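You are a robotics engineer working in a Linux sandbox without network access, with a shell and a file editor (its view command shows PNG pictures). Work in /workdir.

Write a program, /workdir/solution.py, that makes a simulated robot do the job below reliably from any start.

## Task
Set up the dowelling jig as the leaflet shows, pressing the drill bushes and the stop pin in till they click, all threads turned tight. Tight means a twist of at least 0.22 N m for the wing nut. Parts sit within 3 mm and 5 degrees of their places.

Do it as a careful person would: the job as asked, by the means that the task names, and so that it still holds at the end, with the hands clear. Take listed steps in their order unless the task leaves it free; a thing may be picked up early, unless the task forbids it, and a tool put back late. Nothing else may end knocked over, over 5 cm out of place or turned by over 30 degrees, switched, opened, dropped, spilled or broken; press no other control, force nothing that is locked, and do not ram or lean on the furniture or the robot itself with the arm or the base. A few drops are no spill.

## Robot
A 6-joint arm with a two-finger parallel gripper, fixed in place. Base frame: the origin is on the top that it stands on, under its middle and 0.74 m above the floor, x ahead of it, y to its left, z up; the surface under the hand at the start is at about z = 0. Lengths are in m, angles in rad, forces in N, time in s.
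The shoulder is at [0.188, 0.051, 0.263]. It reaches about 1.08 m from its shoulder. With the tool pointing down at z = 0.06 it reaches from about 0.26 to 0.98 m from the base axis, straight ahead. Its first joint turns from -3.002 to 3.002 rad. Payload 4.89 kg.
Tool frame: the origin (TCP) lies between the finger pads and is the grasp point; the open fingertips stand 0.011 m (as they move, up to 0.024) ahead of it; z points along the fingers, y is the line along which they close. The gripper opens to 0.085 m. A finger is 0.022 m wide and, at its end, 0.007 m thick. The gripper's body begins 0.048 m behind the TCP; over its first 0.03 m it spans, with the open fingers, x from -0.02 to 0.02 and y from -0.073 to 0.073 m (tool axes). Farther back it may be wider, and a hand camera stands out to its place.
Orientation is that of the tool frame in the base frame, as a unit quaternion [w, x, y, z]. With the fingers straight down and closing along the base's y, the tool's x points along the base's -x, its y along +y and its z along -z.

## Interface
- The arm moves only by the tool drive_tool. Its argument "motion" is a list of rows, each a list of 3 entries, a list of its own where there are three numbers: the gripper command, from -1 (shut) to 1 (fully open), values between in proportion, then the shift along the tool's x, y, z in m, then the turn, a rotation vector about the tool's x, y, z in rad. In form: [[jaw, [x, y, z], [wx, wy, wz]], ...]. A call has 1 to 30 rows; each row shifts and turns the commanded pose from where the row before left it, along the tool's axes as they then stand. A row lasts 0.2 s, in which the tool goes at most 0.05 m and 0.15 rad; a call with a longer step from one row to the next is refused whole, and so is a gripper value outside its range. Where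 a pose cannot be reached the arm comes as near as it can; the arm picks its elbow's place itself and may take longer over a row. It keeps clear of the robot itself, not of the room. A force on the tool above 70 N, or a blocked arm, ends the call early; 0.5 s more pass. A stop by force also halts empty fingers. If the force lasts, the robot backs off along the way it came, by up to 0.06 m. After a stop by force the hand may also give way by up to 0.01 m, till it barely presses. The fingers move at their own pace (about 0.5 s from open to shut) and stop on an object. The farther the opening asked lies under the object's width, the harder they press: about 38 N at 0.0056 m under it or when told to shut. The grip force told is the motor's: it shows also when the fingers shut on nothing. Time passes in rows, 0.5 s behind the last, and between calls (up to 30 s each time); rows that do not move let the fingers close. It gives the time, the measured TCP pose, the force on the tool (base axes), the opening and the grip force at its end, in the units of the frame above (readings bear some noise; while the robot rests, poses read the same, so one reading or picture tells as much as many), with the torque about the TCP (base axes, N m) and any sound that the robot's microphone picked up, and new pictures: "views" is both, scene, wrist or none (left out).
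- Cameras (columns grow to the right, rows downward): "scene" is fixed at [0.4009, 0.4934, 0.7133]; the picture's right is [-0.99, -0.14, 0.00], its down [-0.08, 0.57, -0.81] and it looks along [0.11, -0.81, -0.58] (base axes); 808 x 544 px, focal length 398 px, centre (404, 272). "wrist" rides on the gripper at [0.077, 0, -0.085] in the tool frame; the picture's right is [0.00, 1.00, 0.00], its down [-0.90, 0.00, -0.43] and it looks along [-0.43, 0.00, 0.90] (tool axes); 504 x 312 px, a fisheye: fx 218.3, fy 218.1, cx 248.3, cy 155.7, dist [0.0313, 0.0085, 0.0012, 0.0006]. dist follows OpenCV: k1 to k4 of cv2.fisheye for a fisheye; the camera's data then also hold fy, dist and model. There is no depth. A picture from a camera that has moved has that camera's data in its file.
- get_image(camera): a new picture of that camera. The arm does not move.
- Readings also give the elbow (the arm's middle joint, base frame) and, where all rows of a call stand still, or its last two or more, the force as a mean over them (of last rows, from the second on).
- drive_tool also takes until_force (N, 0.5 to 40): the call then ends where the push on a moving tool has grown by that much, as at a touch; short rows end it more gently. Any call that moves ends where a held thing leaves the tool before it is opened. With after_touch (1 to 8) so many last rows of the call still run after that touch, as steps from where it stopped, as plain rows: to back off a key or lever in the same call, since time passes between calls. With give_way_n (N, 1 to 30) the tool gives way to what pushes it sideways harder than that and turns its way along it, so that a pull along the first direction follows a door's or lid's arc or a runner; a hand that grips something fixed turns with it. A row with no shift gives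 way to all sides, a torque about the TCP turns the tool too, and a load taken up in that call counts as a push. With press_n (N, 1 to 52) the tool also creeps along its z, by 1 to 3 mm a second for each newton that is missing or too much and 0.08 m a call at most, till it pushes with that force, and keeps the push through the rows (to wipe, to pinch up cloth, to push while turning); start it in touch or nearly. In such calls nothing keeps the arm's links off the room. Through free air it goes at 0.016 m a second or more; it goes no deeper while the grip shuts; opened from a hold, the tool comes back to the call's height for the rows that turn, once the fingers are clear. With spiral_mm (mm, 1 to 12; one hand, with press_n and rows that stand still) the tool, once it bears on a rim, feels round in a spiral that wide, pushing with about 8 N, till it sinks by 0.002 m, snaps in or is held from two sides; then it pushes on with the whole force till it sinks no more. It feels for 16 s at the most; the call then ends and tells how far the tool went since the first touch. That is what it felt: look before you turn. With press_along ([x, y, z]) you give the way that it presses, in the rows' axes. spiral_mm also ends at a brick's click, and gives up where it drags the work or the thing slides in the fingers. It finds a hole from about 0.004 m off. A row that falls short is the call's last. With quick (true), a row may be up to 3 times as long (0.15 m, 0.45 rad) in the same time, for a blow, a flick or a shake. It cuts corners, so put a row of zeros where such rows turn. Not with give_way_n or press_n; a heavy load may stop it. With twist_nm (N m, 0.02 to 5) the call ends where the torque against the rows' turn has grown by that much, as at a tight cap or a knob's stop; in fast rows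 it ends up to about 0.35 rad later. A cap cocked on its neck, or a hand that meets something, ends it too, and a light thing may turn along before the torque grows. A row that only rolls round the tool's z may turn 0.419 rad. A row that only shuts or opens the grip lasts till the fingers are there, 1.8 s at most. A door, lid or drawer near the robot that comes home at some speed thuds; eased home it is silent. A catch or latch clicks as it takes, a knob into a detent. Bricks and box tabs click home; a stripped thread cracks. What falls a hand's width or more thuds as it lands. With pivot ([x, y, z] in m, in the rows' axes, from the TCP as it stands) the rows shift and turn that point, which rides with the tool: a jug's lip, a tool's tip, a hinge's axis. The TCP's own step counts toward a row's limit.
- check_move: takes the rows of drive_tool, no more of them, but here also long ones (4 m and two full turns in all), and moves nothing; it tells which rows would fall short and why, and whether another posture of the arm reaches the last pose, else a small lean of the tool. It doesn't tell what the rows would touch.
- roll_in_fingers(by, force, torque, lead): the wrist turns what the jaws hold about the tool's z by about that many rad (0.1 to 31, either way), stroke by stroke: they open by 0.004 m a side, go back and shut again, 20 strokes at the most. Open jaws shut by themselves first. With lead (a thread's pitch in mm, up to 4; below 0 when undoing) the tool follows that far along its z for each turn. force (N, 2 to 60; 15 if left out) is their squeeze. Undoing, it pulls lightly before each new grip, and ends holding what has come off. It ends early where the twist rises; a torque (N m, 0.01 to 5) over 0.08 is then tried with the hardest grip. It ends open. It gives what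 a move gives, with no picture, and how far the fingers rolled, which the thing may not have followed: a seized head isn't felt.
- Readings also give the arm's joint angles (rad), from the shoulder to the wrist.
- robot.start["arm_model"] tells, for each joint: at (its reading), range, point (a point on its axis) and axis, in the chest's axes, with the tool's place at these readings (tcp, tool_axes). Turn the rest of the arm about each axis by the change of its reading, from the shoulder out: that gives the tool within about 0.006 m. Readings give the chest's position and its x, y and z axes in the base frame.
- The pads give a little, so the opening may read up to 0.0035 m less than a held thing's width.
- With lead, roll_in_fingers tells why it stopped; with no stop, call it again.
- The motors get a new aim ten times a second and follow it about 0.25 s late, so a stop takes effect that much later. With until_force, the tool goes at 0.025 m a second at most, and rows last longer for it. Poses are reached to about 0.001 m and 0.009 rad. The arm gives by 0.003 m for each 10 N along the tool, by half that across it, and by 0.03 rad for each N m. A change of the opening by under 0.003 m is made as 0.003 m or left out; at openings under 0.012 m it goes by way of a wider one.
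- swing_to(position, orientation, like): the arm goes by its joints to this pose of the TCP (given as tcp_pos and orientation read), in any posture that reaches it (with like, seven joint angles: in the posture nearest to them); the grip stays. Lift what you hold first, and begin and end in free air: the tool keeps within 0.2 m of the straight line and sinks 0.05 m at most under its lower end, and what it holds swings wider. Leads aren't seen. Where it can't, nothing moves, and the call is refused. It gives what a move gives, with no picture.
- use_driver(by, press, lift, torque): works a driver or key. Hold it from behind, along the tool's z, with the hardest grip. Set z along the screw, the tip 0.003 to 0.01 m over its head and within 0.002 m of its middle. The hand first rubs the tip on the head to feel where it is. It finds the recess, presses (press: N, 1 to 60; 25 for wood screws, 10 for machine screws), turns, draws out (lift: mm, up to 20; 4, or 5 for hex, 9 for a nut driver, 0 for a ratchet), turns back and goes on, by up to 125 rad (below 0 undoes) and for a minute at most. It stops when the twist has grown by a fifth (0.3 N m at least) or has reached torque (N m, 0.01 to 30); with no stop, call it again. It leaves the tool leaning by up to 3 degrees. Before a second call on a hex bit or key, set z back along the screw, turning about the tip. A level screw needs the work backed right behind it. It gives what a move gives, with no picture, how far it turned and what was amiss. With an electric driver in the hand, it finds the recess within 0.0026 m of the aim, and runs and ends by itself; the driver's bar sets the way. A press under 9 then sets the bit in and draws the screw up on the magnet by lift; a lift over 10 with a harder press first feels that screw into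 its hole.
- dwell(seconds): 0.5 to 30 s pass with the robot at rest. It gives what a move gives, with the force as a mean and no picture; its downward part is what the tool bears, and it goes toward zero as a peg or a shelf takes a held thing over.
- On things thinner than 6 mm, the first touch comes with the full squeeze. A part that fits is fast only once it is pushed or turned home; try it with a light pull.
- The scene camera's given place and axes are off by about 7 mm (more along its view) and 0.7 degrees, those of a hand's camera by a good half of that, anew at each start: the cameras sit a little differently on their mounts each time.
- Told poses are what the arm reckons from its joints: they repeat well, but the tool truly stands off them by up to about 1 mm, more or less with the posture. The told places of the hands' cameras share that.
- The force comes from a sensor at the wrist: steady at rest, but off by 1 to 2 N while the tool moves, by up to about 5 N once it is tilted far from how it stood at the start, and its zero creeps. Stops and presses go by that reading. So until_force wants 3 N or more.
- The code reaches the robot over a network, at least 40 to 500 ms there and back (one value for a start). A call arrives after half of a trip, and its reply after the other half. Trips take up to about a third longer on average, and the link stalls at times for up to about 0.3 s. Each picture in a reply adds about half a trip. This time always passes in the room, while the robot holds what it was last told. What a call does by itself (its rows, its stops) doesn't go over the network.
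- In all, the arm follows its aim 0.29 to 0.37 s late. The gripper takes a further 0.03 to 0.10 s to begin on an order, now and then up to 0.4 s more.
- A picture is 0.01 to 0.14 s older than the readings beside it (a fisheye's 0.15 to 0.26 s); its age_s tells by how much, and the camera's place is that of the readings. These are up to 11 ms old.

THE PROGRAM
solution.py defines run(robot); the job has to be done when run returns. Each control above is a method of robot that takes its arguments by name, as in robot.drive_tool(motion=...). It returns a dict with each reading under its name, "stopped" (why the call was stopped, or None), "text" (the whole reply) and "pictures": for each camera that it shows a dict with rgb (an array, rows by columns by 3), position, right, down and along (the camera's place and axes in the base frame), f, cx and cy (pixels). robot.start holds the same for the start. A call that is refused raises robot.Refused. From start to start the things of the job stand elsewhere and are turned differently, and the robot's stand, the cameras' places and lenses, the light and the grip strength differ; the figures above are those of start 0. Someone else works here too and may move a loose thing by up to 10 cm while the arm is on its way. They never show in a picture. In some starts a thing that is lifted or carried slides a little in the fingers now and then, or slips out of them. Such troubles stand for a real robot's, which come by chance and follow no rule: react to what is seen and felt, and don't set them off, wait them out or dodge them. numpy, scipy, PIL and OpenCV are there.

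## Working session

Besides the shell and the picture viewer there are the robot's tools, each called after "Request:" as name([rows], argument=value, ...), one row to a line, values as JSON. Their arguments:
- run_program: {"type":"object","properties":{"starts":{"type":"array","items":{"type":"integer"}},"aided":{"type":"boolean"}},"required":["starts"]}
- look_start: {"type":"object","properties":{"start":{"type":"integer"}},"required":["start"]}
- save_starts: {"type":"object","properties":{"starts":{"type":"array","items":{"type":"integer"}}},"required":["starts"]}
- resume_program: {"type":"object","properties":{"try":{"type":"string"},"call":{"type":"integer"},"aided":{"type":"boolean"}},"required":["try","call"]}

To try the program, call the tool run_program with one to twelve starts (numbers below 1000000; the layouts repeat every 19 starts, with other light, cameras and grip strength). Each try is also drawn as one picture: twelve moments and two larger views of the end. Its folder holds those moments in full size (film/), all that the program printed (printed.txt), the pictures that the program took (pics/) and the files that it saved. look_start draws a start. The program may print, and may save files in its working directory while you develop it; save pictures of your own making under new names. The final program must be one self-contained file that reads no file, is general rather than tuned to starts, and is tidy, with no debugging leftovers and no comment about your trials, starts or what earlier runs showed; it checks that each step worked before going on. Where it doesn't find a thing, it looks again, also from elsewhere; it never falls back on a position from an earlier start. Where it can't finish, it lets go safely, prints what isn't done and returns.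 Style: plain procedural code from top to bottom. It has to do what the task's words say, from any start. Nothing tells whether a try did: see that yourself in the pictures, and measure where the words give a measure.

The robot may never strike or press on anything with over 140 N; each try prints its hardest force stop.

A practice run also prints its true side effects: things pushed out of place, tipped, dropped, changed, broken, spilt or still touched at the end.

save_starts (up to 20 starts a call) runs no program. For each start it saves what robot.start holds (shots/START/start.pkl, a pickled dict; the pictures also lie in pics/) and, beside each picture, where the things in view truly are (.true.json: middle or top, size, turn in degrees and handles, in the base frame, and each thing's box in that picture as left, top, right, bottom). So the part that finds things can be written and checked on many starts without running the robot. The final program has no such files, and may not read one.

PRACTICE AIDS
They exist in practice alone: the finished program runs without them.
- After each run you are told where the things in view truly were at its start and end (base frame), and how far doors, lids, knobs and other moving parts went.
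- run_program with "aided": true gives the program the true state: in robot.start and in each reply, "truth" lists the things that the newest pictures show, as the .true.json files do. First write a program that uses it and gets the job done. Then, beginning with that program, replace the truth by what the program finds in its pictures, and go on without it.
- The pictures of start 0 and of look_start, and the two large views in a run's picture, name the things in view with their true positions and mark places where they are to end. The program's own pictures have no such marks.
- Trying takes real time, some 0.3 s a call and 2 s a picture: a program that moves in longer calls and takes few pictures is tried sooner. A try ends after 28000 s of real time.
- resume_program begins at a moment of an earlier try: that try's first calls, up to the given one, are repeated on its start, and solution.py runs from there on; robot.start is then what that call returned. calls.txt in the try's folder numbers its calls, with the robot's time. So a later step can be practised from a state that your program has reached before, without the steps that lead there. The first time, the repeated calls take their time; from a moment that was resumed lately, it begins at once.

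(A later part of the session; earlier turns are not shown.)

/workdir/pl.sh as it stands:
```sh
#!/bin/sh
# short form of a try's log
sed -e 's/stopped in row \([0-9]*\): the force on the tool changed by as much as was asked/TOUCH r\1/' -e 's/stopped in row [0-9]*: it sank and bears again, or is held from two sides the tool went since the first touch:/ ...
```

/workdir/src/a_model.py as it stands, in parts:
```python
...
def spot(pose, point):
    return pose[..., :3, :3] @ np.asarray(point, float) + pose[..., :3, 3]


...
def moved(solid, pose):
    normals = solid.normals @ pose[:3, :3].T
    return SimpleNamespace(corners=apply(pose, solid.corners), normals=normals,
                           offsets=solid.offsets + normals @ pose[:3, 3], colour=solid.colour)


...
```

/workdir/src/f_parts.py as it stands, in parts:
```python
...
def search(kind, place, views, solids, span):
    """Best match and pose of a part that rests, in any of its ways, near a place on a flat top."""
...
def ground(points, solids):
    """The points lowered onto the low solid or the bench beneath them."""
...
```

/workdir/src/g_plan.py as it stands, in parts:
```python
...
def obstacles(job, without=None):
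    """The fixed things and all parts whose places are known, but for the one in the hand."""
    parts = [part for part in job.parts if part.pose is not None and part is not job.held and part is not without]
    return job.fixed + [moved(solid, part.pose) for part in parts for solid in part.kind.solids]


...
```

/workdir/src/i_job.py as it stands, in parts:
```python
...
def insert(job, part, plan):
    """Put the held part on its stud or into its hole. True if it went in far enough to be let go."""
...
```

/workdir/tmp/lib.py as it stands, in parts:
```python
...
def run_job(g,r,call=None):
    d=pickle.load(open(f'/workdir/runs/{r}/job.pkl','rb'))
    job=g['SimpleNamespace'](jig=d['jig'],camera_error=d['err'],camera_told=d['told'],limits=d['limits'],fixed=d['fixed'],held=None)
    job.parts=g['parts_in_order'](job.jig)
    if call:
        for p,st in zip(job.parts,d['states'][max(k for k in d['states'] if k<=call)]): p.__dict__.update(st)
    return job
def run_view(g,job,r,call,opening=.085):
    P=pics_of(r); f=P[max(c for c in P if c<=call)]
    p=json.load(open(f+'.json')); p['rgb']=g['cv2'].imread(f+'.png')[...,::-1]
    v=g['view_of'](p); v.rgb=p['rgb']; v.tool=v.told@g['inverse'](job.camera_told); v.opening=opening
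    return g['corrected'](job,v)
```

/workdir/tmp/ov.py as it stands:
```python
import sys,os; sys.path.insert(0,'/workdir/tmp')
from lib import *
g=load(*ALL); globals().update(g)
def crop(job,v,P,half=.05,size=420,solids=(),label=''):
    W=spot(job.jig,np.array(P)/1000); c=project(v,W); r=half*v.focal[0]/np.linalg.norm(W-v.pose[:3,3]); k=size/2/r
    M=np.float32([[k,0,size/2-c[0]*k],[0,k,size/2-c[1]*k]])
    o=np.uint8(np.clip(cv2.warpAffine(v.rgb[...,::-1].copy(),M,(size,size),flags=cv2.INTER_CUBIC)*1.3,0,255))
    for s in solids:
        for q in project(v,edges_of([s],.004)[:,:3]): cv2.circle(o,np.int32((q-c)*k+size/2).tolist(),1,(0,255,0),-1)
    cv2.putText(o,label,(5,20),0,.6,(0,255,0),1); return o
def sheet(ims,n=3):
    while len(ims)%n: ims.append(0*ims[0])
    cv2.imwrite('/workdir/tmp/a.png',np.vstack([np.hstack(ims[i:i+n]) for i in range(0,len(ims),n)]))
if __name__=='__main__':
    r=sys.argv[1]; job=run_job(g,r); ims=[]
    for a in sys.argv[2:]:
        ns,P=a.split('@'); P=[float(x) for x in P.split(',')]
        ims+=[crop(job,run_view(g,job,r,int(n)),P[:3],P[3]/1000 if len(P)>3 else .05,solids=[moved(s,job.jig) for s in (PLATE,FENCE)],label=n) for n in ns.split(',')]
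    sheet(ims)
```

Request:
run_program(starts=[1155,1156,1158,1140,1142,1144,1157,1147,1149,1151,1143,1141], aided=true)

```text
start 1155: the program ran to its end; ended at 1089 s after 659 calls; force stops 0; side effects: jig yellow on the floor; picture: runs/028_start1155/film.png
truly, at the start (base frame, m): jig riser middle [0.661, -0.386, 0.012], turned -169.0 degrees; jig riser middle [0.922, -0.093, 0.012], turned 39.0 degrees; guide bar middle [0.6, -0.077, 0.011], turned 34.0 degrees; red drill bush middle [0.361, -0.382, 0.012], turned 156.0 degrees; yellow drill bush middle [0.426, -0.243, 0.013], turned 82.0 degrees; blue drill bush middle [0.435, -0.106, 0.016], turned -2.0 degrees; stop pin middle [0.33, -0.134, 0.009], turned 55.0 degrees; wing nut middle [0.829, -0.271, 0.009], turned -179.0 degrees; wing nut middle [0.893, -0.212, 0.009], turned -78.0 degrees; jig leaflet middle [0.629, -0.589, 0.133], turned -176.0 degrees
truly, at the end (base frame, m): guide bar middle [0.6, -0.302, 0.053], turned 180.0 degrees; red drill bush middle [0.648, -0.303, 0.06], turned 149.0 degrees; blue drill bush middle [0.435, -0.106, 0.016], turned -2.0 degrees; stop pin middle [0.33, -0.134, 0.009], turned 55.0 degrees; wing nut middle [0.71, -0.302, 0.075], turned 25.0 degrees; wing nut middle [0.49, -0.302, 0.075], turned -82.0 degrees
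Not done: yellow bush, blue bush, stop pin.
real 1707 s

start 1156: the program ran to its end; ended at 1636 s after 955 calls; force stops 0; side effects: none; picture: runs/028_start1156/film.png
truly, at the start (base frame, m): jig riser middle [0.686, -0.264, 0.012], turned -54.0 degrees; jig riser middle [0.981, -0.057, 0.012], turned 129.0 degrees; guide bar middle [0.757, 0.079, 0.011], turned -174.0 degrees; red drill bush middle [0.367, 0.054, 0.012], turned -116.0 degrees; yellow drill bush middle [0.383, -0.303, 0.013], turned -37.0 degrees; blue drill bush middle [0.44, 0.042, 0.016], turned -61.0 degrees; stop pin middle [0.414, -0.147, 0.009], turned -77.0 degrees; wing nut middle [1.036, -0.21, 0.009], turned -72.0 degrees; wing nut middle [0.827, -0.068, 0.009], turned 54.0 degrees; jig leaflet middle [0.686, -0.419, 0.133], turned 177.0 degrees
truly, at the end (base frame, m): jig riser middle [0.71, -0.152, 0.03], turned -19.0 degrees; jig riser middle [0.49, -0.151, 0.03], turned 96.0 degrees; guide bar middle [0.6, -0.152, 0.053], turned 180.0 degrees; red drill bush middle [0.648, -0.152, 0.06], turned 120.0 degrees; blue drill bush middle [0.44, 0.042, 0.016], turned -61.0 degrees; stop pin middle [0.414, -0.147, 0.009], turned -77.0 degrees; wing nut middle [0.71, -0.152, 0.075], turned -55.0 degrees; wing nut middle [0.49, -0.152, 0.075], turned 50.0 degrees; jig leaflet middle [0.686, -0.419, 0.133], turned 177.0 degrees
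Not done: yellow bush, blue bush, stop pin.
real 2114 s

start 1158: the program ran to its end; ended at 1270 s after 768 calls; force stops 0; side effects: none; picture: runs/028_start1158/film.png
truly, at the start (base frame, m): jig riser middle [0.656, -0.112, 0.012], turned -81.0 degrees; jig riser middle [0.783, -0.124, 0.012], turned -12.0 degrees; guide bar middle [0.545, 0.026, 0.011], turned 93.0 degrees; red drill bush middle [0.476, -0.067, 0.012], turned -93.0 degrees; yellow drill bush middle [0.4, -0.363, 0.013], turned -57.0 degrees; blue drill bush middle [0.34, -0.422, 0.016], turned -91.0 degrees; stop pin middle [0.404, -0.064, 0.009], turned 33.0 degrees; wing nut middle [0.798, -0.291, 0.009], turned -92.0 degrees; wing nut middle [0.661, -0.332, 0.009], turned 160.0 degrees; jig leaflet middle [0.599, -0.52, 0.133], turned 173.0 degrees
truly, at the end (base frame, m): jig riser middle [0.661, -0.252, 0.03], turned -99.0 degrees; jig riser middle [0.44, -0.251, 0.03], turned -44.0 degrees; guide bar middle [0.551, -0.252, 0.053], turned 180.0 degrees; red drill bush middle [0.599, -0.252, 0.06], turned 117.0 degrees; yellow drill bush middle [0.551, -0.252, 0.06], turned 121.0 degrees; blue drill bush middle [0.503, -0.252, 0.06], turned -59.0 degrees; stop pin middle [0.61, -0.195, 0.023], turned 14.0 degrees; wing nut middle [0.44, -0.252, 0.075], turned -77.0 degrees; wing nut middle [0.66, -0.252, 0.075], turned -129.0 degrees; jig leaflet middle [0.599, -0.52, 0.133], turned 173.0 degrees
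The jig is set up.
real 1988 s

start 1140: the program ran to its end; ended at 1641 s after 844 calls; force stops 0; side effects: none; picture: runs/028_start1140/film.png
truly, at the start (base frame, m): jig riser middle [0.739, -0.314, 0.012], turned 135.0 degrees; jig riser middle [0.807, -0.18, 0.012], turned 9.0 degrees; guide bar middle [0.656, 0.046, 0.011], turned -57.0 degrees; red drill bush middle [0.497, -0.006, 0.012], turned 10.0 degrees; yellow drill bush middle [0.427, 0.005, 0.013], turned -18.0 degrees; blue drill bush middle [0.361, -0.118, 0.016], turned 166.0 degrees; stop pin middle [0.474, -0.283, 0.009], turned -37.0 degrees; wing nut middle [0.877, -0.036, 0.009], turned 55.0 degrees; wing nut middle [0.781, -0.12, 0.009], turned -139.0 degrees; jig leaflet middle [0.476, -0.444, 0.133], turned -177.0 degrees; layout dye tin middle [0.728, -0.548, 0.568], turned -178.0 degrees
truly, at the end (base frame, m): jig riser middle [0.44, -0.201, 0.03], turned 135.0 degrees; jig riser middle [0.66, -0.202, 0.03], turned 1.0 degrees; guide bar middle [0.55, -0.202, 0.053], turned 180.0 degrees; red drill bush middle [0.598, -0.202, 0.06], turned 0.0 degrees; yellow drill bush middle [0.55, -0.202, 0.06], turned 120.0 degrees; blue drill bush middle [0.502, -0.202, 0.06], turned 168.0 degrees; stop pin middle [0.61, -0.145, 0.023], turned 23.0 degrees; wing nut middle [0.44, -0.202, 0.075], turned -104.0 degrees; wing nut middle [0.66, -0.202, 0.075], turned -56.0 degrees; jig leaflet middle [0.476, -0.444, 0.133], turned -177.0 degrees
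The jig is set up.
real 2128 s

start 1142: the program ran to its end; ended at 1248 s after 647 calls; force stops 0; side effects: none; picture: runs/028_start1142/film.png
truly, at the start (base frame, m): jig riser middle [0.526, -0.132, 0.012], turned 171.0 degrees; jig riser middle [0.848, -0.272, 0.012], turned 69.0 degrees; guide bar middle [0.729, -0.159, 0.011], turned 114.0 degrees; red drill bush middle [0.171, -0.211, 0.012], turned 71.0 degrees; yellow drill bush middle [0.332, -0.353, 0.013], turned -103.0 degrees; blue drill bush middle [0.458, -0.376, 0.016], turned 59.0 degrees; stop pin middle [0.248, -0.33, 0.009], turned -80.0 degrees; wing nut middle [0.761, -0.319, 0.009], turned -156.0 degrees; wing nut middle [0.901, -0.216, 0.009], turned -38.0 degrees; jig leaflet middle [0.444, -0.552, 0.133], turned 176.0 degrees
truly, at the end (base frame, m): jig riser middle [0.66, -0.303, 0.03], turned 177.0 degrees; jig riser middle [0.44, -0.302, 0.03], turned 49.0 degrees; guide bar middle [0.55, -0.302, 0.053], turned -180.0 degrees; red drill bush middle [0.598, -0.302, 0.06], turned 167.0 degrees; yellow drill bush middle [0.55, -0.302, 0.06], turned 120.0 degrees; blue drill bush middle [0.502, -0.302, 0.06], turned 63.0 degrees; stop pin middle [0.61, -0.245, 0.023], turned 44.0 degrees; wing nut middle [0.44, -0.302, 0.075], turned -85.0 degrees; wing nut middle [0.66, -0.302, 0.075], turned -57.0 degrees; jig leaflet middle [0.444, -0.552, 0.133], turned 176.0 degrees
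The jig is set up.
real 1830 s

start 1144: the program ran to its end; ended at 1092 s after 624 calls; force stops 0; side effects: none; picture: runs/028_start1144/film.png
truly, at the start (base frame, m): jig riser middle [0.78, -0.33, 0.012], turned 32.0 degrees; jig riser middle [0.947, -0.365, 0.012], turned 61.0 degrees; guide bar middle [0.528, -0.169, 0.011], turned 0.0 degrees; red drill bush middle [0.362, -0.381, 0.012], turned 10.0 degrees; yellow drill bush middle [0.382, -0.025, 0.013], turned -160.0 degrees; blue drill bush middle [0.498, -0.042, 0.016], turned 159.0 degrees; stop pin middle [0.207, -0.255, 0.009], turned 76.0 degrees; wing nut middle [0.87, -0.157, 0.009], turned 48.0 degrees; wing nut middle [0.581, -0.054, 0.009], turned 142.0 degrees
truly, at the end (base frame, m): jig riser middle [0.66, -0.303, 0.03], turned 40.0 degrees; jig riser middle [0.439, -0.302, 0.03], turned 41.0 degrees; guide bar middle [0.551, -0.302, 0.053], turned 180.0 degrees; red drill bush middle [0.599, -0.302, 0.06], turned 151.0 degrees; yellow drill bush middle [0.551, -0.302, 0.06], turned 119.0 degrees; blue drill bush middle [0.503, -0.302, 0.06], turned 132.0 degrees; stop pin middle [0.61, -0.245, 0.023], turned 108.0 degrees; wing nut middle [0.44, -0.302, 0.075], turned -165.0 degrees; wing nut middle [0.66, -0.302, 0.075], turned 21.0 degrees; jig leaflet middle [0.439, -0.548, 0.133], turned -174.0 degrees
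The jig is set up.
real 1645 s

start 1157: the program ran to its end; ended at 1417 s after 842 calls; force stops 0; side effects: none; picture: runs/028_start1157/film.png
truly, at the start (base frame, m): jig riser middle [0.394, -0.754, 0.012], turned 169.0 degrees; jig riser middle [0.425, -0.812, 0.012], turned 90.0 degrees; guide bar middle [0.353, -0.503, 0.011], turned -44.0 degrees; red drill bush middle [-0.057, -0.407, 0.012], turned 59.0 degrees; yellow drill bush middle [0.342, -0.348, 0.013], turned 49.0 degrees; blue drill bush middle [0.095, -0.234, 0.016], turned -153.0 degrees; stop pin middle [0.126, -0.592, 0.009], turned 104.0 degrees; wing nut middle [0.352, -0.421, 0.009], turned -69.0 degrees; wing nut middle [0.488, -0.464, 0.009], turned 159.0 degrees; jig leaflet middle [0.152, -0.859, 0.133], turned 123.0 degrees
truly, at the end (base frame, m): jig riser middle [0.325, -0.68, 0.03], turned 164.0 degrees; jig riser middle [0.168, -0.525, 0.03], turned 75.0 degrees; guide bar middle [0.246, -0.602, 0.053], turned 135.0 degrees; red drill bush middle [0.28, -0.636, 0.06], turned 120.0 degrees; yellow drill bush middle [0.246, -0.602, 0.06], turned 89.0 degrees; blue drill bush middle [0.212, -0.568, 0.06], turned -16.0 degrees; stop pin middle [0.329, -0.605, 0.023], turned -118.0 degrees; wing nut middle [0.324, -0.68, 0.075], turned -1.0 degrees; wing nut middle [0.168, -0.525, 0.075], turned -115.0 degrees; jig leaflet middle [0.152, -0.859, 0.133], turned 123.0 degrees
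The jig is set up.
real 2038 s

start 1147: the program ran to its end; ended at 1184 s after 683 calls; force stops 0; side effects: none; picture: runs/028_start1147/film.png
truly, at the start (base frame, m): jig riser middle [0.478, 0.055, 0.012], turned -63.0 degrees; jig riser middle [0.297, -0.084, 0.012], turned 52.0 degrees; guide bar middle [0.515, -0.185, 0.011], turned -176.0 degrees; red drill bush middle [0.719, -0.229, 0.012], turned -66.0 degrees; yellow drill bush middle [0.792, 0.046, 0.013], turned -149.0 degrees; blue drill bush middle [0.874, 0.042, 0.016], turned -55.0 degrees; stop pin middle [0.941, -0.194, 0.009], turned 27.0 degrees; wing nut middle [0.411, 0.055, 0.009], turned -147.0 degrees; wing nut middle [0.368, -0.308, 0.009], turned 113.0 degrees
truly, at the end (base frame, m): jig riser middle [0.49, -0.049, 0.03], turned -90.0 degrees; jig riser middle [0.711, -0.048, 0.03], turned 84.0 degrees; guide bar middle [0.599, -0.048, 0.053], turned 0.0 degrees; red drill bush middle [0.551, -0.048, 0.06], turned -74.0 degrees; yellow drill bush middle [0.599, -0.048, 0.06], turned -55.0 degrees; blue drill bush middle [0.647, -0.048, 0.06], turned -60.0 degrees; stop pin middle [0.54, -0.105, 0.023], turned -29.0 degrees; wing nut middle [0.49, -0.048, 0.075], turned 170.0 degrees; wing nut middle [0.71, -0.048, 0.075], turned 90.0 degrees; jig leaflet middle [0.5, 0.229, 0.133], turned 7.0 degrees
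The jig is set up.
real 1887 s

start 1149: the program ran to its end; ended at 889 s after 576 calls; force stops 0; side effects: none; picture: runs/028_start1149/film.png
truly, at the start (base frame, m): jig riser middle [0.941, -0.01, 0.012], turned 134.0 degrees; jig riser middle [0.786, -0.289, 0.012], turned 94.0 degrees; guide bar middle [0.541, 0.033, 0.011], turned 168.0 degrees; red drill bush middle [0.203, -0.12, 0.012], turned -64.0 degrees; yellow drill bush middle [0.25, -0.3, 0.013], turned 91.0 degrees; blue drill bush middle [0.42, -0.25, 0.016], turned 158.0 degrees; stop pin middle [0.428, -0.087, 0.009], turned 60.0 degrees; wing nut middle [0.814, -0.085, 0.009], turned -123.0 degrees; wing nut middle [0.64, -0.283, 0.009], turned -47.0 degrees; jig leaflet middle [0.584, -0.478, 0.133], turned 173.0 degrees
truly, at the end (base frame, m): jig riser middle [0.711, -0.203, 0.03], turned 116.0 degrees; jig riser middle [0.49, -0.201, 0.03], turned 106.0 degrees; guide bar middle [0.599, -0.202, 0.053], turned -180.0 degrees; red drill bush middle [0.203, -0.12, 0.012], turned -64.0 degrees; yellow drill bush middle [0.25, -0.3, 0.013], turned 91.0 degrees; blue drill bush middle [0.42, -0.25, 0.016], turned 158.0 degrees; stop pin middle [0.428, -0.087, 0.009], turned 60.0 degrees; wing nut middle [0.814, -0.085, 0.009], turned -123.0 degrees; wing nut middle [0.66, -0.285, 0.008], turned -43.0 degrees; jig leaflet middle [0.584, -0.478, 0.133], turned 173.0 degrees; layout dye tin middle [0.778, -0.548, 0.568], turned -178.0 degrees
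Not done: wing nut, wing nut, red bush, yellow bush, blue bush, stop pin.
real 1472 s

start 1151: the program ran to its end; ended at 622 s after 439 calls; force stops 0; side effects: none; picture: runs/028_start1151/film.png
truly, at the start (base frame, m): jig riser middle [0.785, -0.136, 0.012], turned -34.0 degrees; jig riser middle [0.849, -0.242, 0.012], turned -24.0 degrees; guide bar middle [0.636, -0.035, 0.011], turned -118.0 degrees; red drill bush middle [0.434, -0.125, 0.012], turned -39.0 degrees; yellow drill bush middle [0.347, -0.133, 0.013], turned -155.0 degrees; blue drill bush middle [0.209, -0.251, 0.016], turned 21.0 degrees; stop pin middle [0.315, -0.367, 0.009], turned -62.0 degrees; wing nut middle [0.578, -0.386, 0.009], turned -82.0 degrees; wing nut middle [0.957, -0.354, 0.009], turned -118.0 degrees; jig leaflet middle [0.547, -0.556, 0.133], turned 174.0 degrees
truly, at the end (base frame, m): jig riser middle [0.49, -0.302, 0.03], turned -48.0 degrees; guide bar middle [0.6, -0.302, 0.053], turned -180.0 degrees; red drill bush middle [0.434, -0.125, 0.012], turned -39.0 degrees; yellow drill bush middle [0.347, -0.133, 0.013], turned -155.0 degrees; blue drill bush middle [0.209, -0.251, 0.016], turned 21.0 degrees; stop pin middle [0.315, -0.367, 0.009], turned -62.0 degrees; wing nut middle [0.71, -0.302, 0.082], turned -59.0 degrees; wing nut middle [0.957, -0.354, 0.009], turned -118.0 degrees; jig leaflet middle [0.547, -0.556, 0.133], turned 174.0 degrees
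Not done: wing nut, wing nut, red bush, yellow bush, blue bush, stop pin.
real 1253 s

start 1143: the program ran to its end; ended at 1194 s after 720 calls; force stops 0; side effects: none; picture: runs/028_start1143/film.png
truly, at the start (base frame, m): jig riser middle [0.665, -0.533, 0.012], turned 26.0 degrees; jig riser middle [0.708, -0.484, 0.012], turned 11.0 degrees; guide bar middle [0.708, -0.161, 0.011], turned -64.0 degrees; red drill bush middle [0.302, -0.195, 0.012], turned 61.0 degrees; yellow drill bush middle [0.565, -0.026, 0.013], turned 174.0 degrees; blue drill bush middle [0.526, 0.02, 0.016], turned -32.0 degrees; stop pin middle [0.491, -0.418, 0.009], turned -176.0 degrees; wing nut middle [0.865, -0.557, 0.009], turned -93.0 degrees; wing nut middle [0.857, -0.339, 0.009], turned 98.0 degrees; jig leaflet middle [0.371, -0.55, 0.133], turned 128.0 degrees
truly, at the end (base frame, m): guide bar middle [0.529, -0.319, 0.053], turned 135.0 degrees; red drill bush middle [0.563, -0.353, 0.06], turned 106.0 degrees; yellow drill bush middle [0.529, -0.319, 0.06], turned 90.0 degrees; blue drill bush middle [0.495, -0.285, 0.06], turned -62.0 degrees; stop pin middle [0.612, -0.322, 0.023], turned -12.0 degrees; wing nut middle [0.451, -0.242, 0.075], turned -151.0 degrees; wing nut middle [0.607, -0.397, 0.075], turned -129.0 degrees; jig leaflet middle [0.371, -0.55, 0.133], turned 128.0 degrees
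The jig is set up.
real 1744 s

start 1141: the program ran to its end; ended at 1154 s after 693 calls; force stops 0; side effects: none; picture: runs/028_start1141/film.png
truly, at the start (base frame, m): jig riser middle [0.811, -0.352, 0.012], turned 19.0 degrees; jig riser middle [0.676, -0.279, 0.012], turned -152.0 degrees; guide bar middle [0.707, -0.184, 0.011], turned -46.0 degrees; red drill bush middle [0.365, 0.012, 0.012], turned 153.0 degrees; yellow drill bush middle [0.348, -0.204, 0.013], turned -52.0 degrees; blue drill bush middle [0.289, -0.14, 0.016], turned -154.0 degrees; stop pin middle [0.493, -0.014, 0.009], turned 19.0 degrees; wing nut middle [0.928, -0.459, 0.009], turned -172.0 degrees; wing nut middle [0.707, -0.462, 0.009], turned -68.0 degrees; jig leaflet middle [0.295, -0.363, 0.133], turned 132.0 degrees
truly, at the end (base frame, m): jig riser middle [0.607, -0.398, 0.03], turned -7.0 degrees; jig riser middle [0.451, -0.242, 0.03], turned -152.0 degrees; guide bar middle [0.529, -0.32, 0.053], turned 135.0 degrees; red drill bush middle [0.563, -0.354, 0.06], turned 1.0 degrees; yellow drill bush middle [0.529, -0.32, 0.06], turned -44.0 degrees; blue drill bush middle [0.495, -0.286, 0.06], turned -145.0 degrees; stop pin middle [0.612, -0.322, 0.023], turned 15.0 degrees; wing nut middle [0.451, -0.242, 0.075], turned -55.0 degrees; wing nut middle [0.607, -0.397, 0.075], turned 168.0 degrees; jig leaflet middle [0.295, -0.363, 0.133], turned 132.0 degrees
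The jig is set up.
real 1739 s
```

```bash
cd /workdir
for s in 1155 1156; do echo == $s; ./pl.sh 028_start$s 160 | grep -A22 "> fit yellow"; done
```

```text
== 1155
 476   865s  > fit yellow bush
 487   878s    inspect yellow bush 0.50 n2 J[173.1 -33.8  13. ] tilt 90 | err [ 1.3 -1.9 -0. ] tt 90
 487   878s   plan_grasp yellow bush direct False hold 4 tilt 0/90 open 8  
 498   897s   pick yellow bush True J[173.6 -34.3  73. ] tilt 90 | err [-0.2 -0.4  0. ] tt 91 sc 0.51
 500   897s    . {} z 86.1 F [-0.6, -0.8, -0.1] Tz -0.02 w 0.0 q 2.17 stopped in row 6: the held thing left the tool
 500   899s    travel failed [ 565.07 -111.79   86.4 ] [-0.48  0.43  2.11  2.53  1.57  2.14]
 500   899s    carried False held False
 503   902s    . {} z 146.3 F [-0.6, -0.5, 0.3] Tz -0.03 w 85.3 q 2.17  heard: thud
 503   904s   set_down yellow bush None J[  41.8 -154.3   72.7] tilt 90 | err [-1045.4  -238.4   801.7] tt 72 
 508   909s    inspect yellow bush 0.00 n0 no pose
 523   922s    candidates yellow bush 1  
 538   942s    inspect yellow bush 0.27 n3 J[-2.  29.4 55.3] tilt 30 | err [-938.7 -411.1  784.3] tt 72
 578   986s    candidates yellow bush 0  
 655  1078s    candidates yellow bush 0  
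 655  1078s   locate yellow bush False no pose 
 655  1078s  fit yellow bush False no pose 
== 1156
 584  1085s  > fit yellow bush
 596  1102s    inspect yellow bush 0.56 n2 J[217.3 174.   13. ] tilt 90 | err [-0.5  0.6  0. ] tt 90
 596  1102s   plan_grasp yellow bush direct True hold 0 tilt 30/60 open 12  
 607  1119s   pick yellow bush True J[216.9 173.9  72.6] tilt 90 | err [-0.1  0.7 -0.4] tt 90 sc 0.58
 609  1119s    . {} z 124.2 F [0.9, -0.7, 0.0] Tz 0.01 w 0.0 q 1.02 stopped in row 19: the held thing left the tool
 609  1125s    travel failed [ 587.55 -140.1   115.11] [-0.34  0.85  2.34  4.19  1.95  0.23]
 609  1125s    carried False held False
 609  1125s   insert yellow bush False J[ 78.9  48.3 100.5] tilt 61 | err [ 2.7  6.4 52.5] tt 90 
 627  1155s    inspect yellow bush 0.00 n0 no pose
 642  1172s    candidates yellow bush 1  
 657  1199s    inspect yellow bush 0.29 n3 J[-7.2 25.7 50. ] tilt 23 | err [88.8 29.1  2. ] tt 90
 693  1241s    CHK would fall short: row 4, 5, 6, 7, 8, 9, 10, 11, 12, 13, 14, 15, 16, 17 (row 4: the arm would meet the robot's 
 701  1255s    candidates yellow bush 1  
 716  1284s    inspect yellow bush 0.00 n0 no pose
 792  1384s    candidates yellow bush 0  
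 792  1384s   plan_grasp yellow bush None  
 797  1401s    . {uf: 4} z 87.7 F [1.2, -0.2, 0.8] Tz 0.02 w 0.0 q 0.01 TOUCH r25
 798  1407s    . {pn: 4} z 85.9 F [1.0, -0.1, -0.4] Tz 0.0 w 0.0 q 0.07 
 800  1414s   drag_free yellow bush None J[-7.2 -9.3 50. ] tilt 23 | err [88.8 64.1  2. ] tt 90 
 805  1422s    inspect yellow bush 0.00 n0 no pose
 820  1438s    candidates yellow bush 1  
 835  1467s    inspect yellow bush 0.00 n0 no pose
 875  1517s    candidates yellow bush 0  
```

```bash
cd /workdir && for s in 1149 1151; do echo == $s; ./pl.sh 028_start$s 150 | awk '/> fit wing/{f=1} f' | head -62; done
```

```text
== 1149
 179   255s  > fit wing nut
 189   266s    inspect wing nut 0.61 n2 J[-40.5 104.4   9. ] tilt 90 | err [ 0.3 -0.2  0. ] tt 90 dyaw 0.4
 189   266s   plan_grasp wing nut direct False hold 4 tilt 0/90 open 12  
 203   291s   pick wing nut False J[-40.8 104.5   9. ] tilt 90 | err [11.6  9.7  0. ] tt 90 dyaw 83.1 sc 0.58
 213   304s    inspect wing nut 0.51 n2 J[-29.  114.8   9. ] tilt 90 | err [-0.3 -0.5  0. ] tt 90 dyaw -1.3
 213   304s   plan_grasp wing nut direct False hold 4 tilt 0/90 open 12  
 226   327s   pick wing nut False J[-29.3 114.9   9. ] tilt 90 | err [ 13.  -10.7   0. ] tt 90 dyaw 82.5 sc 0.48
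 228   327s     . {} z 108.6 F [0.1, -1.5, -1.3] Tz 0.05 w 85.1 q -2.31 
 236   339s    inspect wing nut 0.54 n2 J[-15.8 105.1   9. ] tilt 90 | err [-0.5 -0.7  0. ] tt 90 dyaw -3.2
 236   339s   plan_grasp wing nut direct False hold 0 tilt 15/75 open 8  
 245   351s    . {uf: 5} z 23.3 F [0.1, -0.6, 0.3] Tz 0.04 w 50.4 q -1.76 TOUCH r19
 250   363s   pick wing nut False J[-15.7 105.4   9. ] tilt 90 | err [-23.6  -3.1   0. ] tt 90 dyaw -5.6 sc 0.47
 265   381s    inspect wing nut 0.28 n3 J[-28.4 104.3  10.2] tilt 84 | err [-10.8  -2.    1.2] tt 90 dyaw 73.3
 280   394s    candidates wing nut 1  
 290   408s    inspect wing nut 0.49 n2 J[-39.7 102.9   9. ] tilt 90 | err [ 0.5 -0.7  0. ] tt 90 dyaw -5.2
 290   408s   plan_grasp wing nut direct False hold 0 tilt 15/75 open 5  
 303   431s   pick wing nut False J[-39.7 103.1   9. ] tilt 90 | err [-35.6  -0.9   0. ] tt 90 dyaw -12.2 sc 0.47
 313   443s    inspect wing nut 0.00 n0 no pose
 328   457s    candidates wing nut 1  
 343   480s    inspect wing nut 0.41 n3 J[-75.  102.8   9. ] tilt 90 | err [-0.2 -0.8  0. ] tt 90 dyaw -5.9
 343   480s   plan_grasp wing nut direct False hold 9 tilt 15/76 open 12  
 352   489s    . {uf: 5} z 22.6 F [0.7, -0.6, -0.2] Tz 0.05 w 54.5 q -2.16 TOUCH r20
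 357   502s   pick wing nut False J[-75.2 102.8   9. ] tilt 90 | err [12.9 -1.8  0. ] tt 90 dyaw 11.6 sc 0.42
 372   520s    inspect wing nut 0.47 n3 J[-62.6 101.3   9. ] tilt 90 | err [ 0.4 -0.3 -0. ] tt 90 dyaw 1.0
 372   520s   plan_grasp wing nut None  
 377   531s    . {uf: 4} z 41.5 F [-0.1, -0.2, 0.0] Tz 0.01 w 0.0 q -0.64 TOUCH r24
 378   536s    . {pn: 4} z 27.9 F [0.0, 0.1, -1.0] Tz -0.02 w 0.0 q -0.68 
 380   543s   drag_free wing nut None J[-62.8 136.3   9. ] tilt 90 | err [  2.4 -30.3   1. ] tt 122 dyaw 1.0 
 390   559s    inspect wing nut 0.00 n0 no pose
 405   572s    candidates wing nut 4  
 420   604s    inspect wing nut 0.45 n3 J[-60.  106.8   7.5] tilt 123 | err [-0.3 -0.7 -0.5] tt 122 dyaw -0.0
 420   604s   plan_grasp wing nut None  
 425   614s    . {uf: 4} z 45.0 F [0.5, -0.1, 0.0] Tz 0.0 w 0.0 q -0.39 TOUCH r23
 426   619s    . {pn: 4} z 24.4 F [0.0, 0.6, 0.5] Tz 0.0 w 0.0 q -0.43 
 428   626s   drag_free wing nut None J[-60.2 141.8   7.5] tilt 123 | err [ -0.3 -35.7  -0.5] tt 122 dyaw -0.0 
 438   641s    inspect wing nut 0.00 n0 no pose
 453   655s    candidates wing nut 2  
 468   690s    inspect wing nut 0.45 n3 J[-60.  106.5   7.5] tilt 123 | err [-0.3 -0.5 -0.5] tt 122 dyaw -0.0
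 468   690s   plan_grasp wing nut None  
 473   701s    . {uf: 4} z 45.0 F [0.5, 0.2, -0.4] Tz -0.01 w 0.0 q -0.38 TOUCH r24
 474   706s    . {pn: 4} z 25.0 F [0.4, 0.7, -0.6] Tz 0.01 w 0.0 q -0.43 
 476   712s   drag_free wing nut None J[-60.2 141.5   7.5] tilt 123 | err [ -0.3 -35.5  -0.5] tt 122 dyaw -0.0 
 486   728s    inspect wing nut 0.00 n0 no pose
 501   742s    candidates wing nut 2  
 516   778s    inspect wing nut 0.45 n3 J[-60.2 106.9   7.5] tilt 123 | err [-0.  -0.8 -0.5] tt 122 dyaw -0.5
 516   778s   plan_grasp wing nut None  
 521   787s    . {uf: 4} z 45.1 F [0.3, -0.2, -0.2] Tz 0.0 w 0.0 q -0.39 TOUCH r23
 522   793s    . {pn: 4} z 24.5 F [-0.2, 0.2, -0.5] Tz -0.01 w 0.0 q -0.43 
 524   799s   drag_free wing nut None J[-60.4 141.9   7.5] tilt 123 | err [ -0.  -35.8  -0.5] tt 122 dyaw -0.5 
 534   815s    inspect wing nut 0.00 n0 no pose
 549   828s    candidates wing nut 2  
 564   864s    inspect wing nut 0.46 n3 J[-60.2 106.6   7.5] tilt 123 | err [-0.1 -0.5 -0.5] tt 122 dyaw -0.4
 564   864s   plan_grasp wing nut None  
 569   874s    . {uf: 4} z 45.1 F [0.0, 0.2, 0.2] Tz 0.01 w 0.0 q -0.39 TOUCH r24
 570   879s    . {pn: 4} z 25.4 F [0.2, 0.5, -0.4] Tz -0.01 w 0.0 q -0.43 
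 572   885s   drag_free wing nut None J[-60.4 141.6   7.5] tilt 123 | err [ -0.1 -35.5  -0.5] tt 122 dyaw -0.4 
 572   885s  fit wing nut False J[-60.4 141.6   7.5] tilt 123 | err [ -0.1 -35.5  -0.5] tt 122 dyaw -0.4 
== 1151
 185   272s  > fit wing nut
 195   282s    inspect wing nut 0.59 n2 J[ 22.1 108.4   9. ] tilt 90 | err [0.1 0.5 0. ] tt 90 dyaw 0.8
 195   282s   plan_grasp wing nut direct False hold 6 tilt 0/90 open 12  
 207   305s   pick wing nut True J[ 22.6 107.9  68.9] tilt 90 | err [ 2.6  0.9 -0.1] tt 89 dyaw 0.8 sc 0.59
 214   313s    carried True J[ -30.2 -169.8   68.6] tilt 90 | err [ 1.7  2.  -0.4] tt 90 dyaw -0.3
 219   321s   set_down wing nut None J[ -30.4 -169.6    8.3] tilt 90 | err [ 0.9  3.8 -0.7] tt 90 dyaw 1.7 
 229   330s    inspect wing nut 0.46 n2 J[ -28.7 -166.     9. ] tilt 90 | err [-0.7  0.2  0. ] tt 90 dyaw 4.3
 229   330s   plan_grasp wing nut direct True hold 0 tilt 38/53 open 12  
 239   348s    . {uf: 5} z 22.1 F [0.4, 1.2, 1.9] Tz -0.03 w 54.2 q 1.96 TOUCH r19
 242   356s   pick wing nut True J[ -28.9 -165.3   68.7] tilt 90 | err [-1.5  0.5 -0.3] tt 90 dyaw 2.3 sc 0.48
 249   365s    carried True J[-110.6   24.2  104.6] tilt 0 | err [0.4 0.5 0.6] tt 3 dyaw 18.3
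 251   366s    . {uf: 5} z 101.5 F [1.2, 1.1, 0.8] Tz -0.13 w 41.0 q -0.09 TOUCH r7
 252   368s    . {pn: 8} z 99.6 F [0.9, 4.8, 0.3] Tz -0.67 w 19.9 q -0.08 stopped in row 3: the held thing left the tool
 252   369s   insert wing nut False J[-110.3   23.2   87.2] tilt 0 | err [0.1 2.4 5.2] tt 0 dyaw -61.2 
 270   391s    inspect wing nut 0.00 n0 no pose
 285   405s    candidates wing nut 2  
 295   429s    inspect wing nut 0.00 n0 no pose
 305   442s    inspect wing nut 0.00 n0 no pose
 345   485s    candidates wing nut 0  
 420   576s    candidates wing nut 1  
 435   616s    inspect wing nut 0.25 n3 J[49.2 18.8 72.8] tilt 90 | err [-159.5    5.9   -9.2] tt 0 dyaw 58.1
 435   616s   locate wing nut False no pose 
 435   616s  fit wing nut False no pose 
```

```bash
cd /workdir && cat > tmp/stats.py <<'EOF'
import re,glob,collections,sys
S=collections.defaultdict(lambda:[0,0,0]); 
for d in sorted(sum([glob.glob('runs/%s_*'%a) for a in sys.argv[1:]],[])):
    try: L=open(d+'/log.txt').read().splitlines()
    except: L=open(d+'/printed.txt').read().splitlines()
    key=None
    for i,l in enumerate(L):
        m=re.search(r'plan_grasp (.*) direct (\w+) hold (\d+) tilt (\d+)/(\d+) open (\d+)',l)
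        if m: key=(m[1].split()[-1],int(m[3]),m[2]); info=m[0][11:]
        if re.search(r' pick .* True',l): S[key][0]+=1
        if re.search(r' pick .* False',l): S[key][1]+=1; print(d[5:],l.split()[0],'PICK FAIL',info)
        if 'carried False' in l and 'held False' in l: S[key][2]+=1; print(d[5:],l.split()[0],'DROP',info,L[i-2][-40:] if 'left' in L[i-2] else '')
        if re.search(r' insert .* False',l) and 'carried False' not in L[i-1]: print(d[5:],l.split()[0],'INSERT FAIL',info,l[l.index('J['):])
        if re.search(r'(press_on|run_down|bears_on_bar|tighten|measure_on_seat) .* False|straighten|drag_free',l): print(d[5:],l[:110])
for k in sorted(S): print(k,S[k])
EOF
python3 tmp/stats.py 018 021 028 | grep -v "1149\|start28"
```

```text
018_start1 223 INSERT FAIL guide bar direct True hold 1 tilt 0/0 open 12 J[ -0.3  23.7 105.1] tilt 0 | err [ 0.   0.4 11.1] true tilt 0 dyaw 0.2 
018_start1 530 PICK FAIL red bush direct True hold 0 tilt 45/45 open 12
018_start1 552 PICK FAIL red bush direct True hold 0 tilt 45/45 open 12
018_start1 574 PICK FAIL red bush direct True hold 0 tilt 45/45 open 12
018_start1 596 PICK FAIL red bush direct True hold 0 tilt 45/45 open 12
018_start1 618 PICK FAIL red bush direct True hold 0 tilt 45/45 open 12
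018_start1 640 PICK FAIL red bush direct True hold 0 tilt 45/45 open 12
018_start1 662 PICK FAIL red bush direct True hold 0 tilt 45/45 open 12
018_start1 684 PICK FAIL red bush direct True hold 0 tilt 45/45 open 12
018_start1 706 PICK FAIL red bush direct True hold 0 tilt 45/45 open 12
018_start1 728 PICK FAIL red bush direct True hold 0 tilt 45/45 open 12
018_start2 632 PICK FAIL stop pin direct False hold 0 tilt 0/90 open 12
021_start22 135 PICK FAIL riser direct True hold 0 tilt 0/0 open 12
021_start22 230 PICK FAIL wing nut direct False hold 0 tilt 8/83 open 12
021_start22 608 PICK FAIL blue bush direct True hold 0 tilt 0/0 open 12
021_start24 472 PICK FAIL yellow bush direct False hold 0 tilt 15/90 open 12
021_start24 495 PICK FAIL yellow bush direct False hold 0 tilt 15/90 open 12
021_start24 552 DROP yellow bush direct True hold 0 tilt 30/60 open 12  in row 16: the held thing left the tool
021_start26 381 PICK FAIL wing nut direct True hold 0 tilt 38/53 open 12
021_start26 651 DROP blue bush direct True hold 0 tilt 0/0 open 12 d in row 6: the held thing left the tool
021_start29 194 PICK FAIL wing nut direct False hold 0 tilt 23/112 open 12
021_start29 234 PICK FAIL wing nut direct False hold 6 tilt 30/90 open 12
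021_start29 252 PICK FAIL wing nut direct False hold 6 tilt 30/90 open 12
021_start30 101 PICK FAIL riser direct True hold 0 tilt 0/0 open 12
021_start30  305   473s   bears_on_bar wing nut False J[-110.   24.   75.] tilt 0 | err [ 0.8  1.  -7. ] true tilt 0 dyaw 
021_start30  324   495s   measure_on_seat wing nut False J[-110.   24.   75.] tilt 0 | err [ 0.8  1.  -7. ] true tilt 0 dy
021_start31 205 DROP wing nut direct True hold 0 tilt 45/45 open 12 the held thing left the tool heard: thud
021_start32 101 PICK FAIL riser direct True hold 0 tilt 0/0 open 12
021_start32 175 PICK FAIL riser direct True hold 0 tilt 15/15 open 12
021_start32 290 DROP wing nut direct True hold 0 tilt 30/60 open 12 d in row 9: the held thing left the tool
021_start32 601 PICK FAIL yellow bush direct False hold 0 tilt 15/90 open 12
021_start33 129 PICK FAIL riser direct True hold 0 tilt 15/15 open 12
028_start1140 103 PICK FAIL riser direct True hold 0 tilt 0/0 open 12
028_start1140 362 DROP wing nut direct False hold 0 tilt 23/68 open 12  in row 19: the held thing left the tool
028_start1140  388   753s   drag_free wing nut None J[-148.9 -199.2    5. ] tilt 135 | err [-9.8 -6.9 -6. ] true tilt 0 dyaw
028_start1140 425 INSERT FAIL wing nut direct True hold 0 tilt 0/0 open 12 J[110.6  24.4 105.3] tilt 1 | err [-0.6 -0.3  5.3] true tilt 0 dyaw 0.5 
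028_start1140 741 PICK FAIL stop pin direct False hold 2 tilt 0/90 open 12
028_start1140 762 PICK FAIL stop pin direct False hold 0 tilt 15/105 open 12
028_start1147 350 DROP wing nut direct True hold 0 tilt 38/53 open 12 d in row 5: the held thing left the tool
028_start1151 252 INSERT FAIL wing nut direct True hold 0 tilt 38/53 open 12 J[-110.3   23.2   87.2] tilt 0 | err [0.1 2.4 5.2] true tilt 0 dyaw -61.2 
028_start1155 500 DROP yellow bush direct False hold 4 tilt 0/90 open 8 d in row 6: the held thing left the tool
028_start1156 101 PICK FAIL riser direct True hold 0 tilt 0/0 open 12
028_start1156 353 DROP wing nut direct True hold 0 tilt 30/60 open 12 the held thing left the tool heard: thud
028_start1156 410 DROP wing nut direct False hold 0 tilt 11/112 open 12  in row 10: the held thing left the tool
028_start1156 609 DROP yellow bush direct True hold 0 tilt 30/60 open 12  in row 19: the held thing left the tool
028_start1156  800  1414s   drag_free yellow bush None J[-7.2 -9.3 50. ] tilt 23 | err [88.8 64.1  2. ] true tilt 90 
028_start1157 741 DROP stop pin direct True hold 0 tilt 45/45 open 12  in row 12: the held thing left the tool
('bar', 0, 'True') [18, 0, 0]
('bar', 1, 'True') [9, 0, 0]
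('bar', 5, 'True') [1, 0, 0]
('bush', 0, 'False') [13, 3, 0]
('bush', 0, 'True') [67, 11, 3]
('bush', 3, 'False') [1, 0, 0]
('bush', 4, 'False') [6, 0, 1]
('bush', 5, 'False') [1, 0, 0]
('bush', 6, 'False') [1, 0, 0]
('nut', 0, 'False') [13, 5, 2]
('nut', 0, 'True') [53, 1, 4]
('nut', 1, 'False') [0, 3, 0]
('nut', 2, 'False') [3, 1, 0]
('nut', 2, 'True') [0, 3, 0]
('nut', 3, 'False') [1, 0, 0]
('nut', 4, 'False') [0, 2, 0]
('nut', 6, 'False') [3, 2, 0]
('nut', 9, 'False') [1, 2, 0]
('pin', 0, 'False') [8, 2, 0]
('pin', 0, 'True') [22, 0, 1]
('pin', 2, 'False') [0, 1, 0]
('pin', 4, 'False') [1, 0, 0]
('pin', 5, 'False') [6, 0, 0]
('riser', 0, 'False') [10, 0, 0]
('riser', 0, 'True') [55, 7, 0]
```

```bash
cd /workdir && cat > tmp/t_r.py <<'EOF'
import sys; sys.path.insert(0,'tmp')
from ov import *
np.set_printoptions(precision=2,suppress=True,linewidth=200)
def rests(r,calls,k,P,show=None,which=(0,3,4)):
    job=run_job(g,r,calls[-1]); part=job.parts[k]; kind=part.kind; solids=obstacles(job,part)
    views=[run_view(g,job,r,c) for c in calls]; place=ground(spot(job.jig,np.array(P)/1000),solids); out=[]; ps=[]
    for i,rest_ in enumerate(kind.rests):
        kk=SimpleNamespace(**{**vars(kind),'rests':[rest_]}); s,p=search(kk,place,views,solids,.012); out.append(s); ps.append(p)
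    if show is not None:
        for i in (0,3+int(out[4]>out[3])): show+=[crop(job,v,P,.03,300,[moved(x,ps[i]) for x in kind.solids],str(i)) for v in views]
    print(r,calls,np.array(out))
if __name__=='__main__':
  ims=[]
  rests('028_start1151',[224,229],3,(-29,-166,9),ims)
  rests('021_start30',[264,269],3,(4,-171,9),ims)
  rests('028_start1149',[184,189],3,(-40,104,9),ims)
  rests('028_start1151',[190,195],3,(22,108,9))
  rests('028_start1149',[208,213],3,(-29,115,9))
  rests('028_start1149',[231,236],3,(-16,105,9))
  rests('028_start1149',[285,290],3,(-40,103,9))
  sheet(ims,4)
EOF
python3 tmp/t_r.py
```

```text
028_start1151 [224, 229] [0.46 0.16 0.26 0.31 0.51 0.13]
021_start30 [264, 269] [0.54 0.18 0.29 0.57 0.33 0.09]
028_start1149 [184, 189] [0.61 0.19 0.33 0.44 0.47 0.16]
028_start1151 [190, 195] [0.59 0.12 0.43 0.51 0.44 0.13]
028_start1149 [208, 213] [0.51 0.14 0.43 0.33 0.54 0.15]
028_start1149 [231, 236] [0.54 0.13 0.43 0.4  0.51 0.12]
028_start1149 [285, 290] [0.49 0.15 0.45 0.37 0.49 0.13]
```

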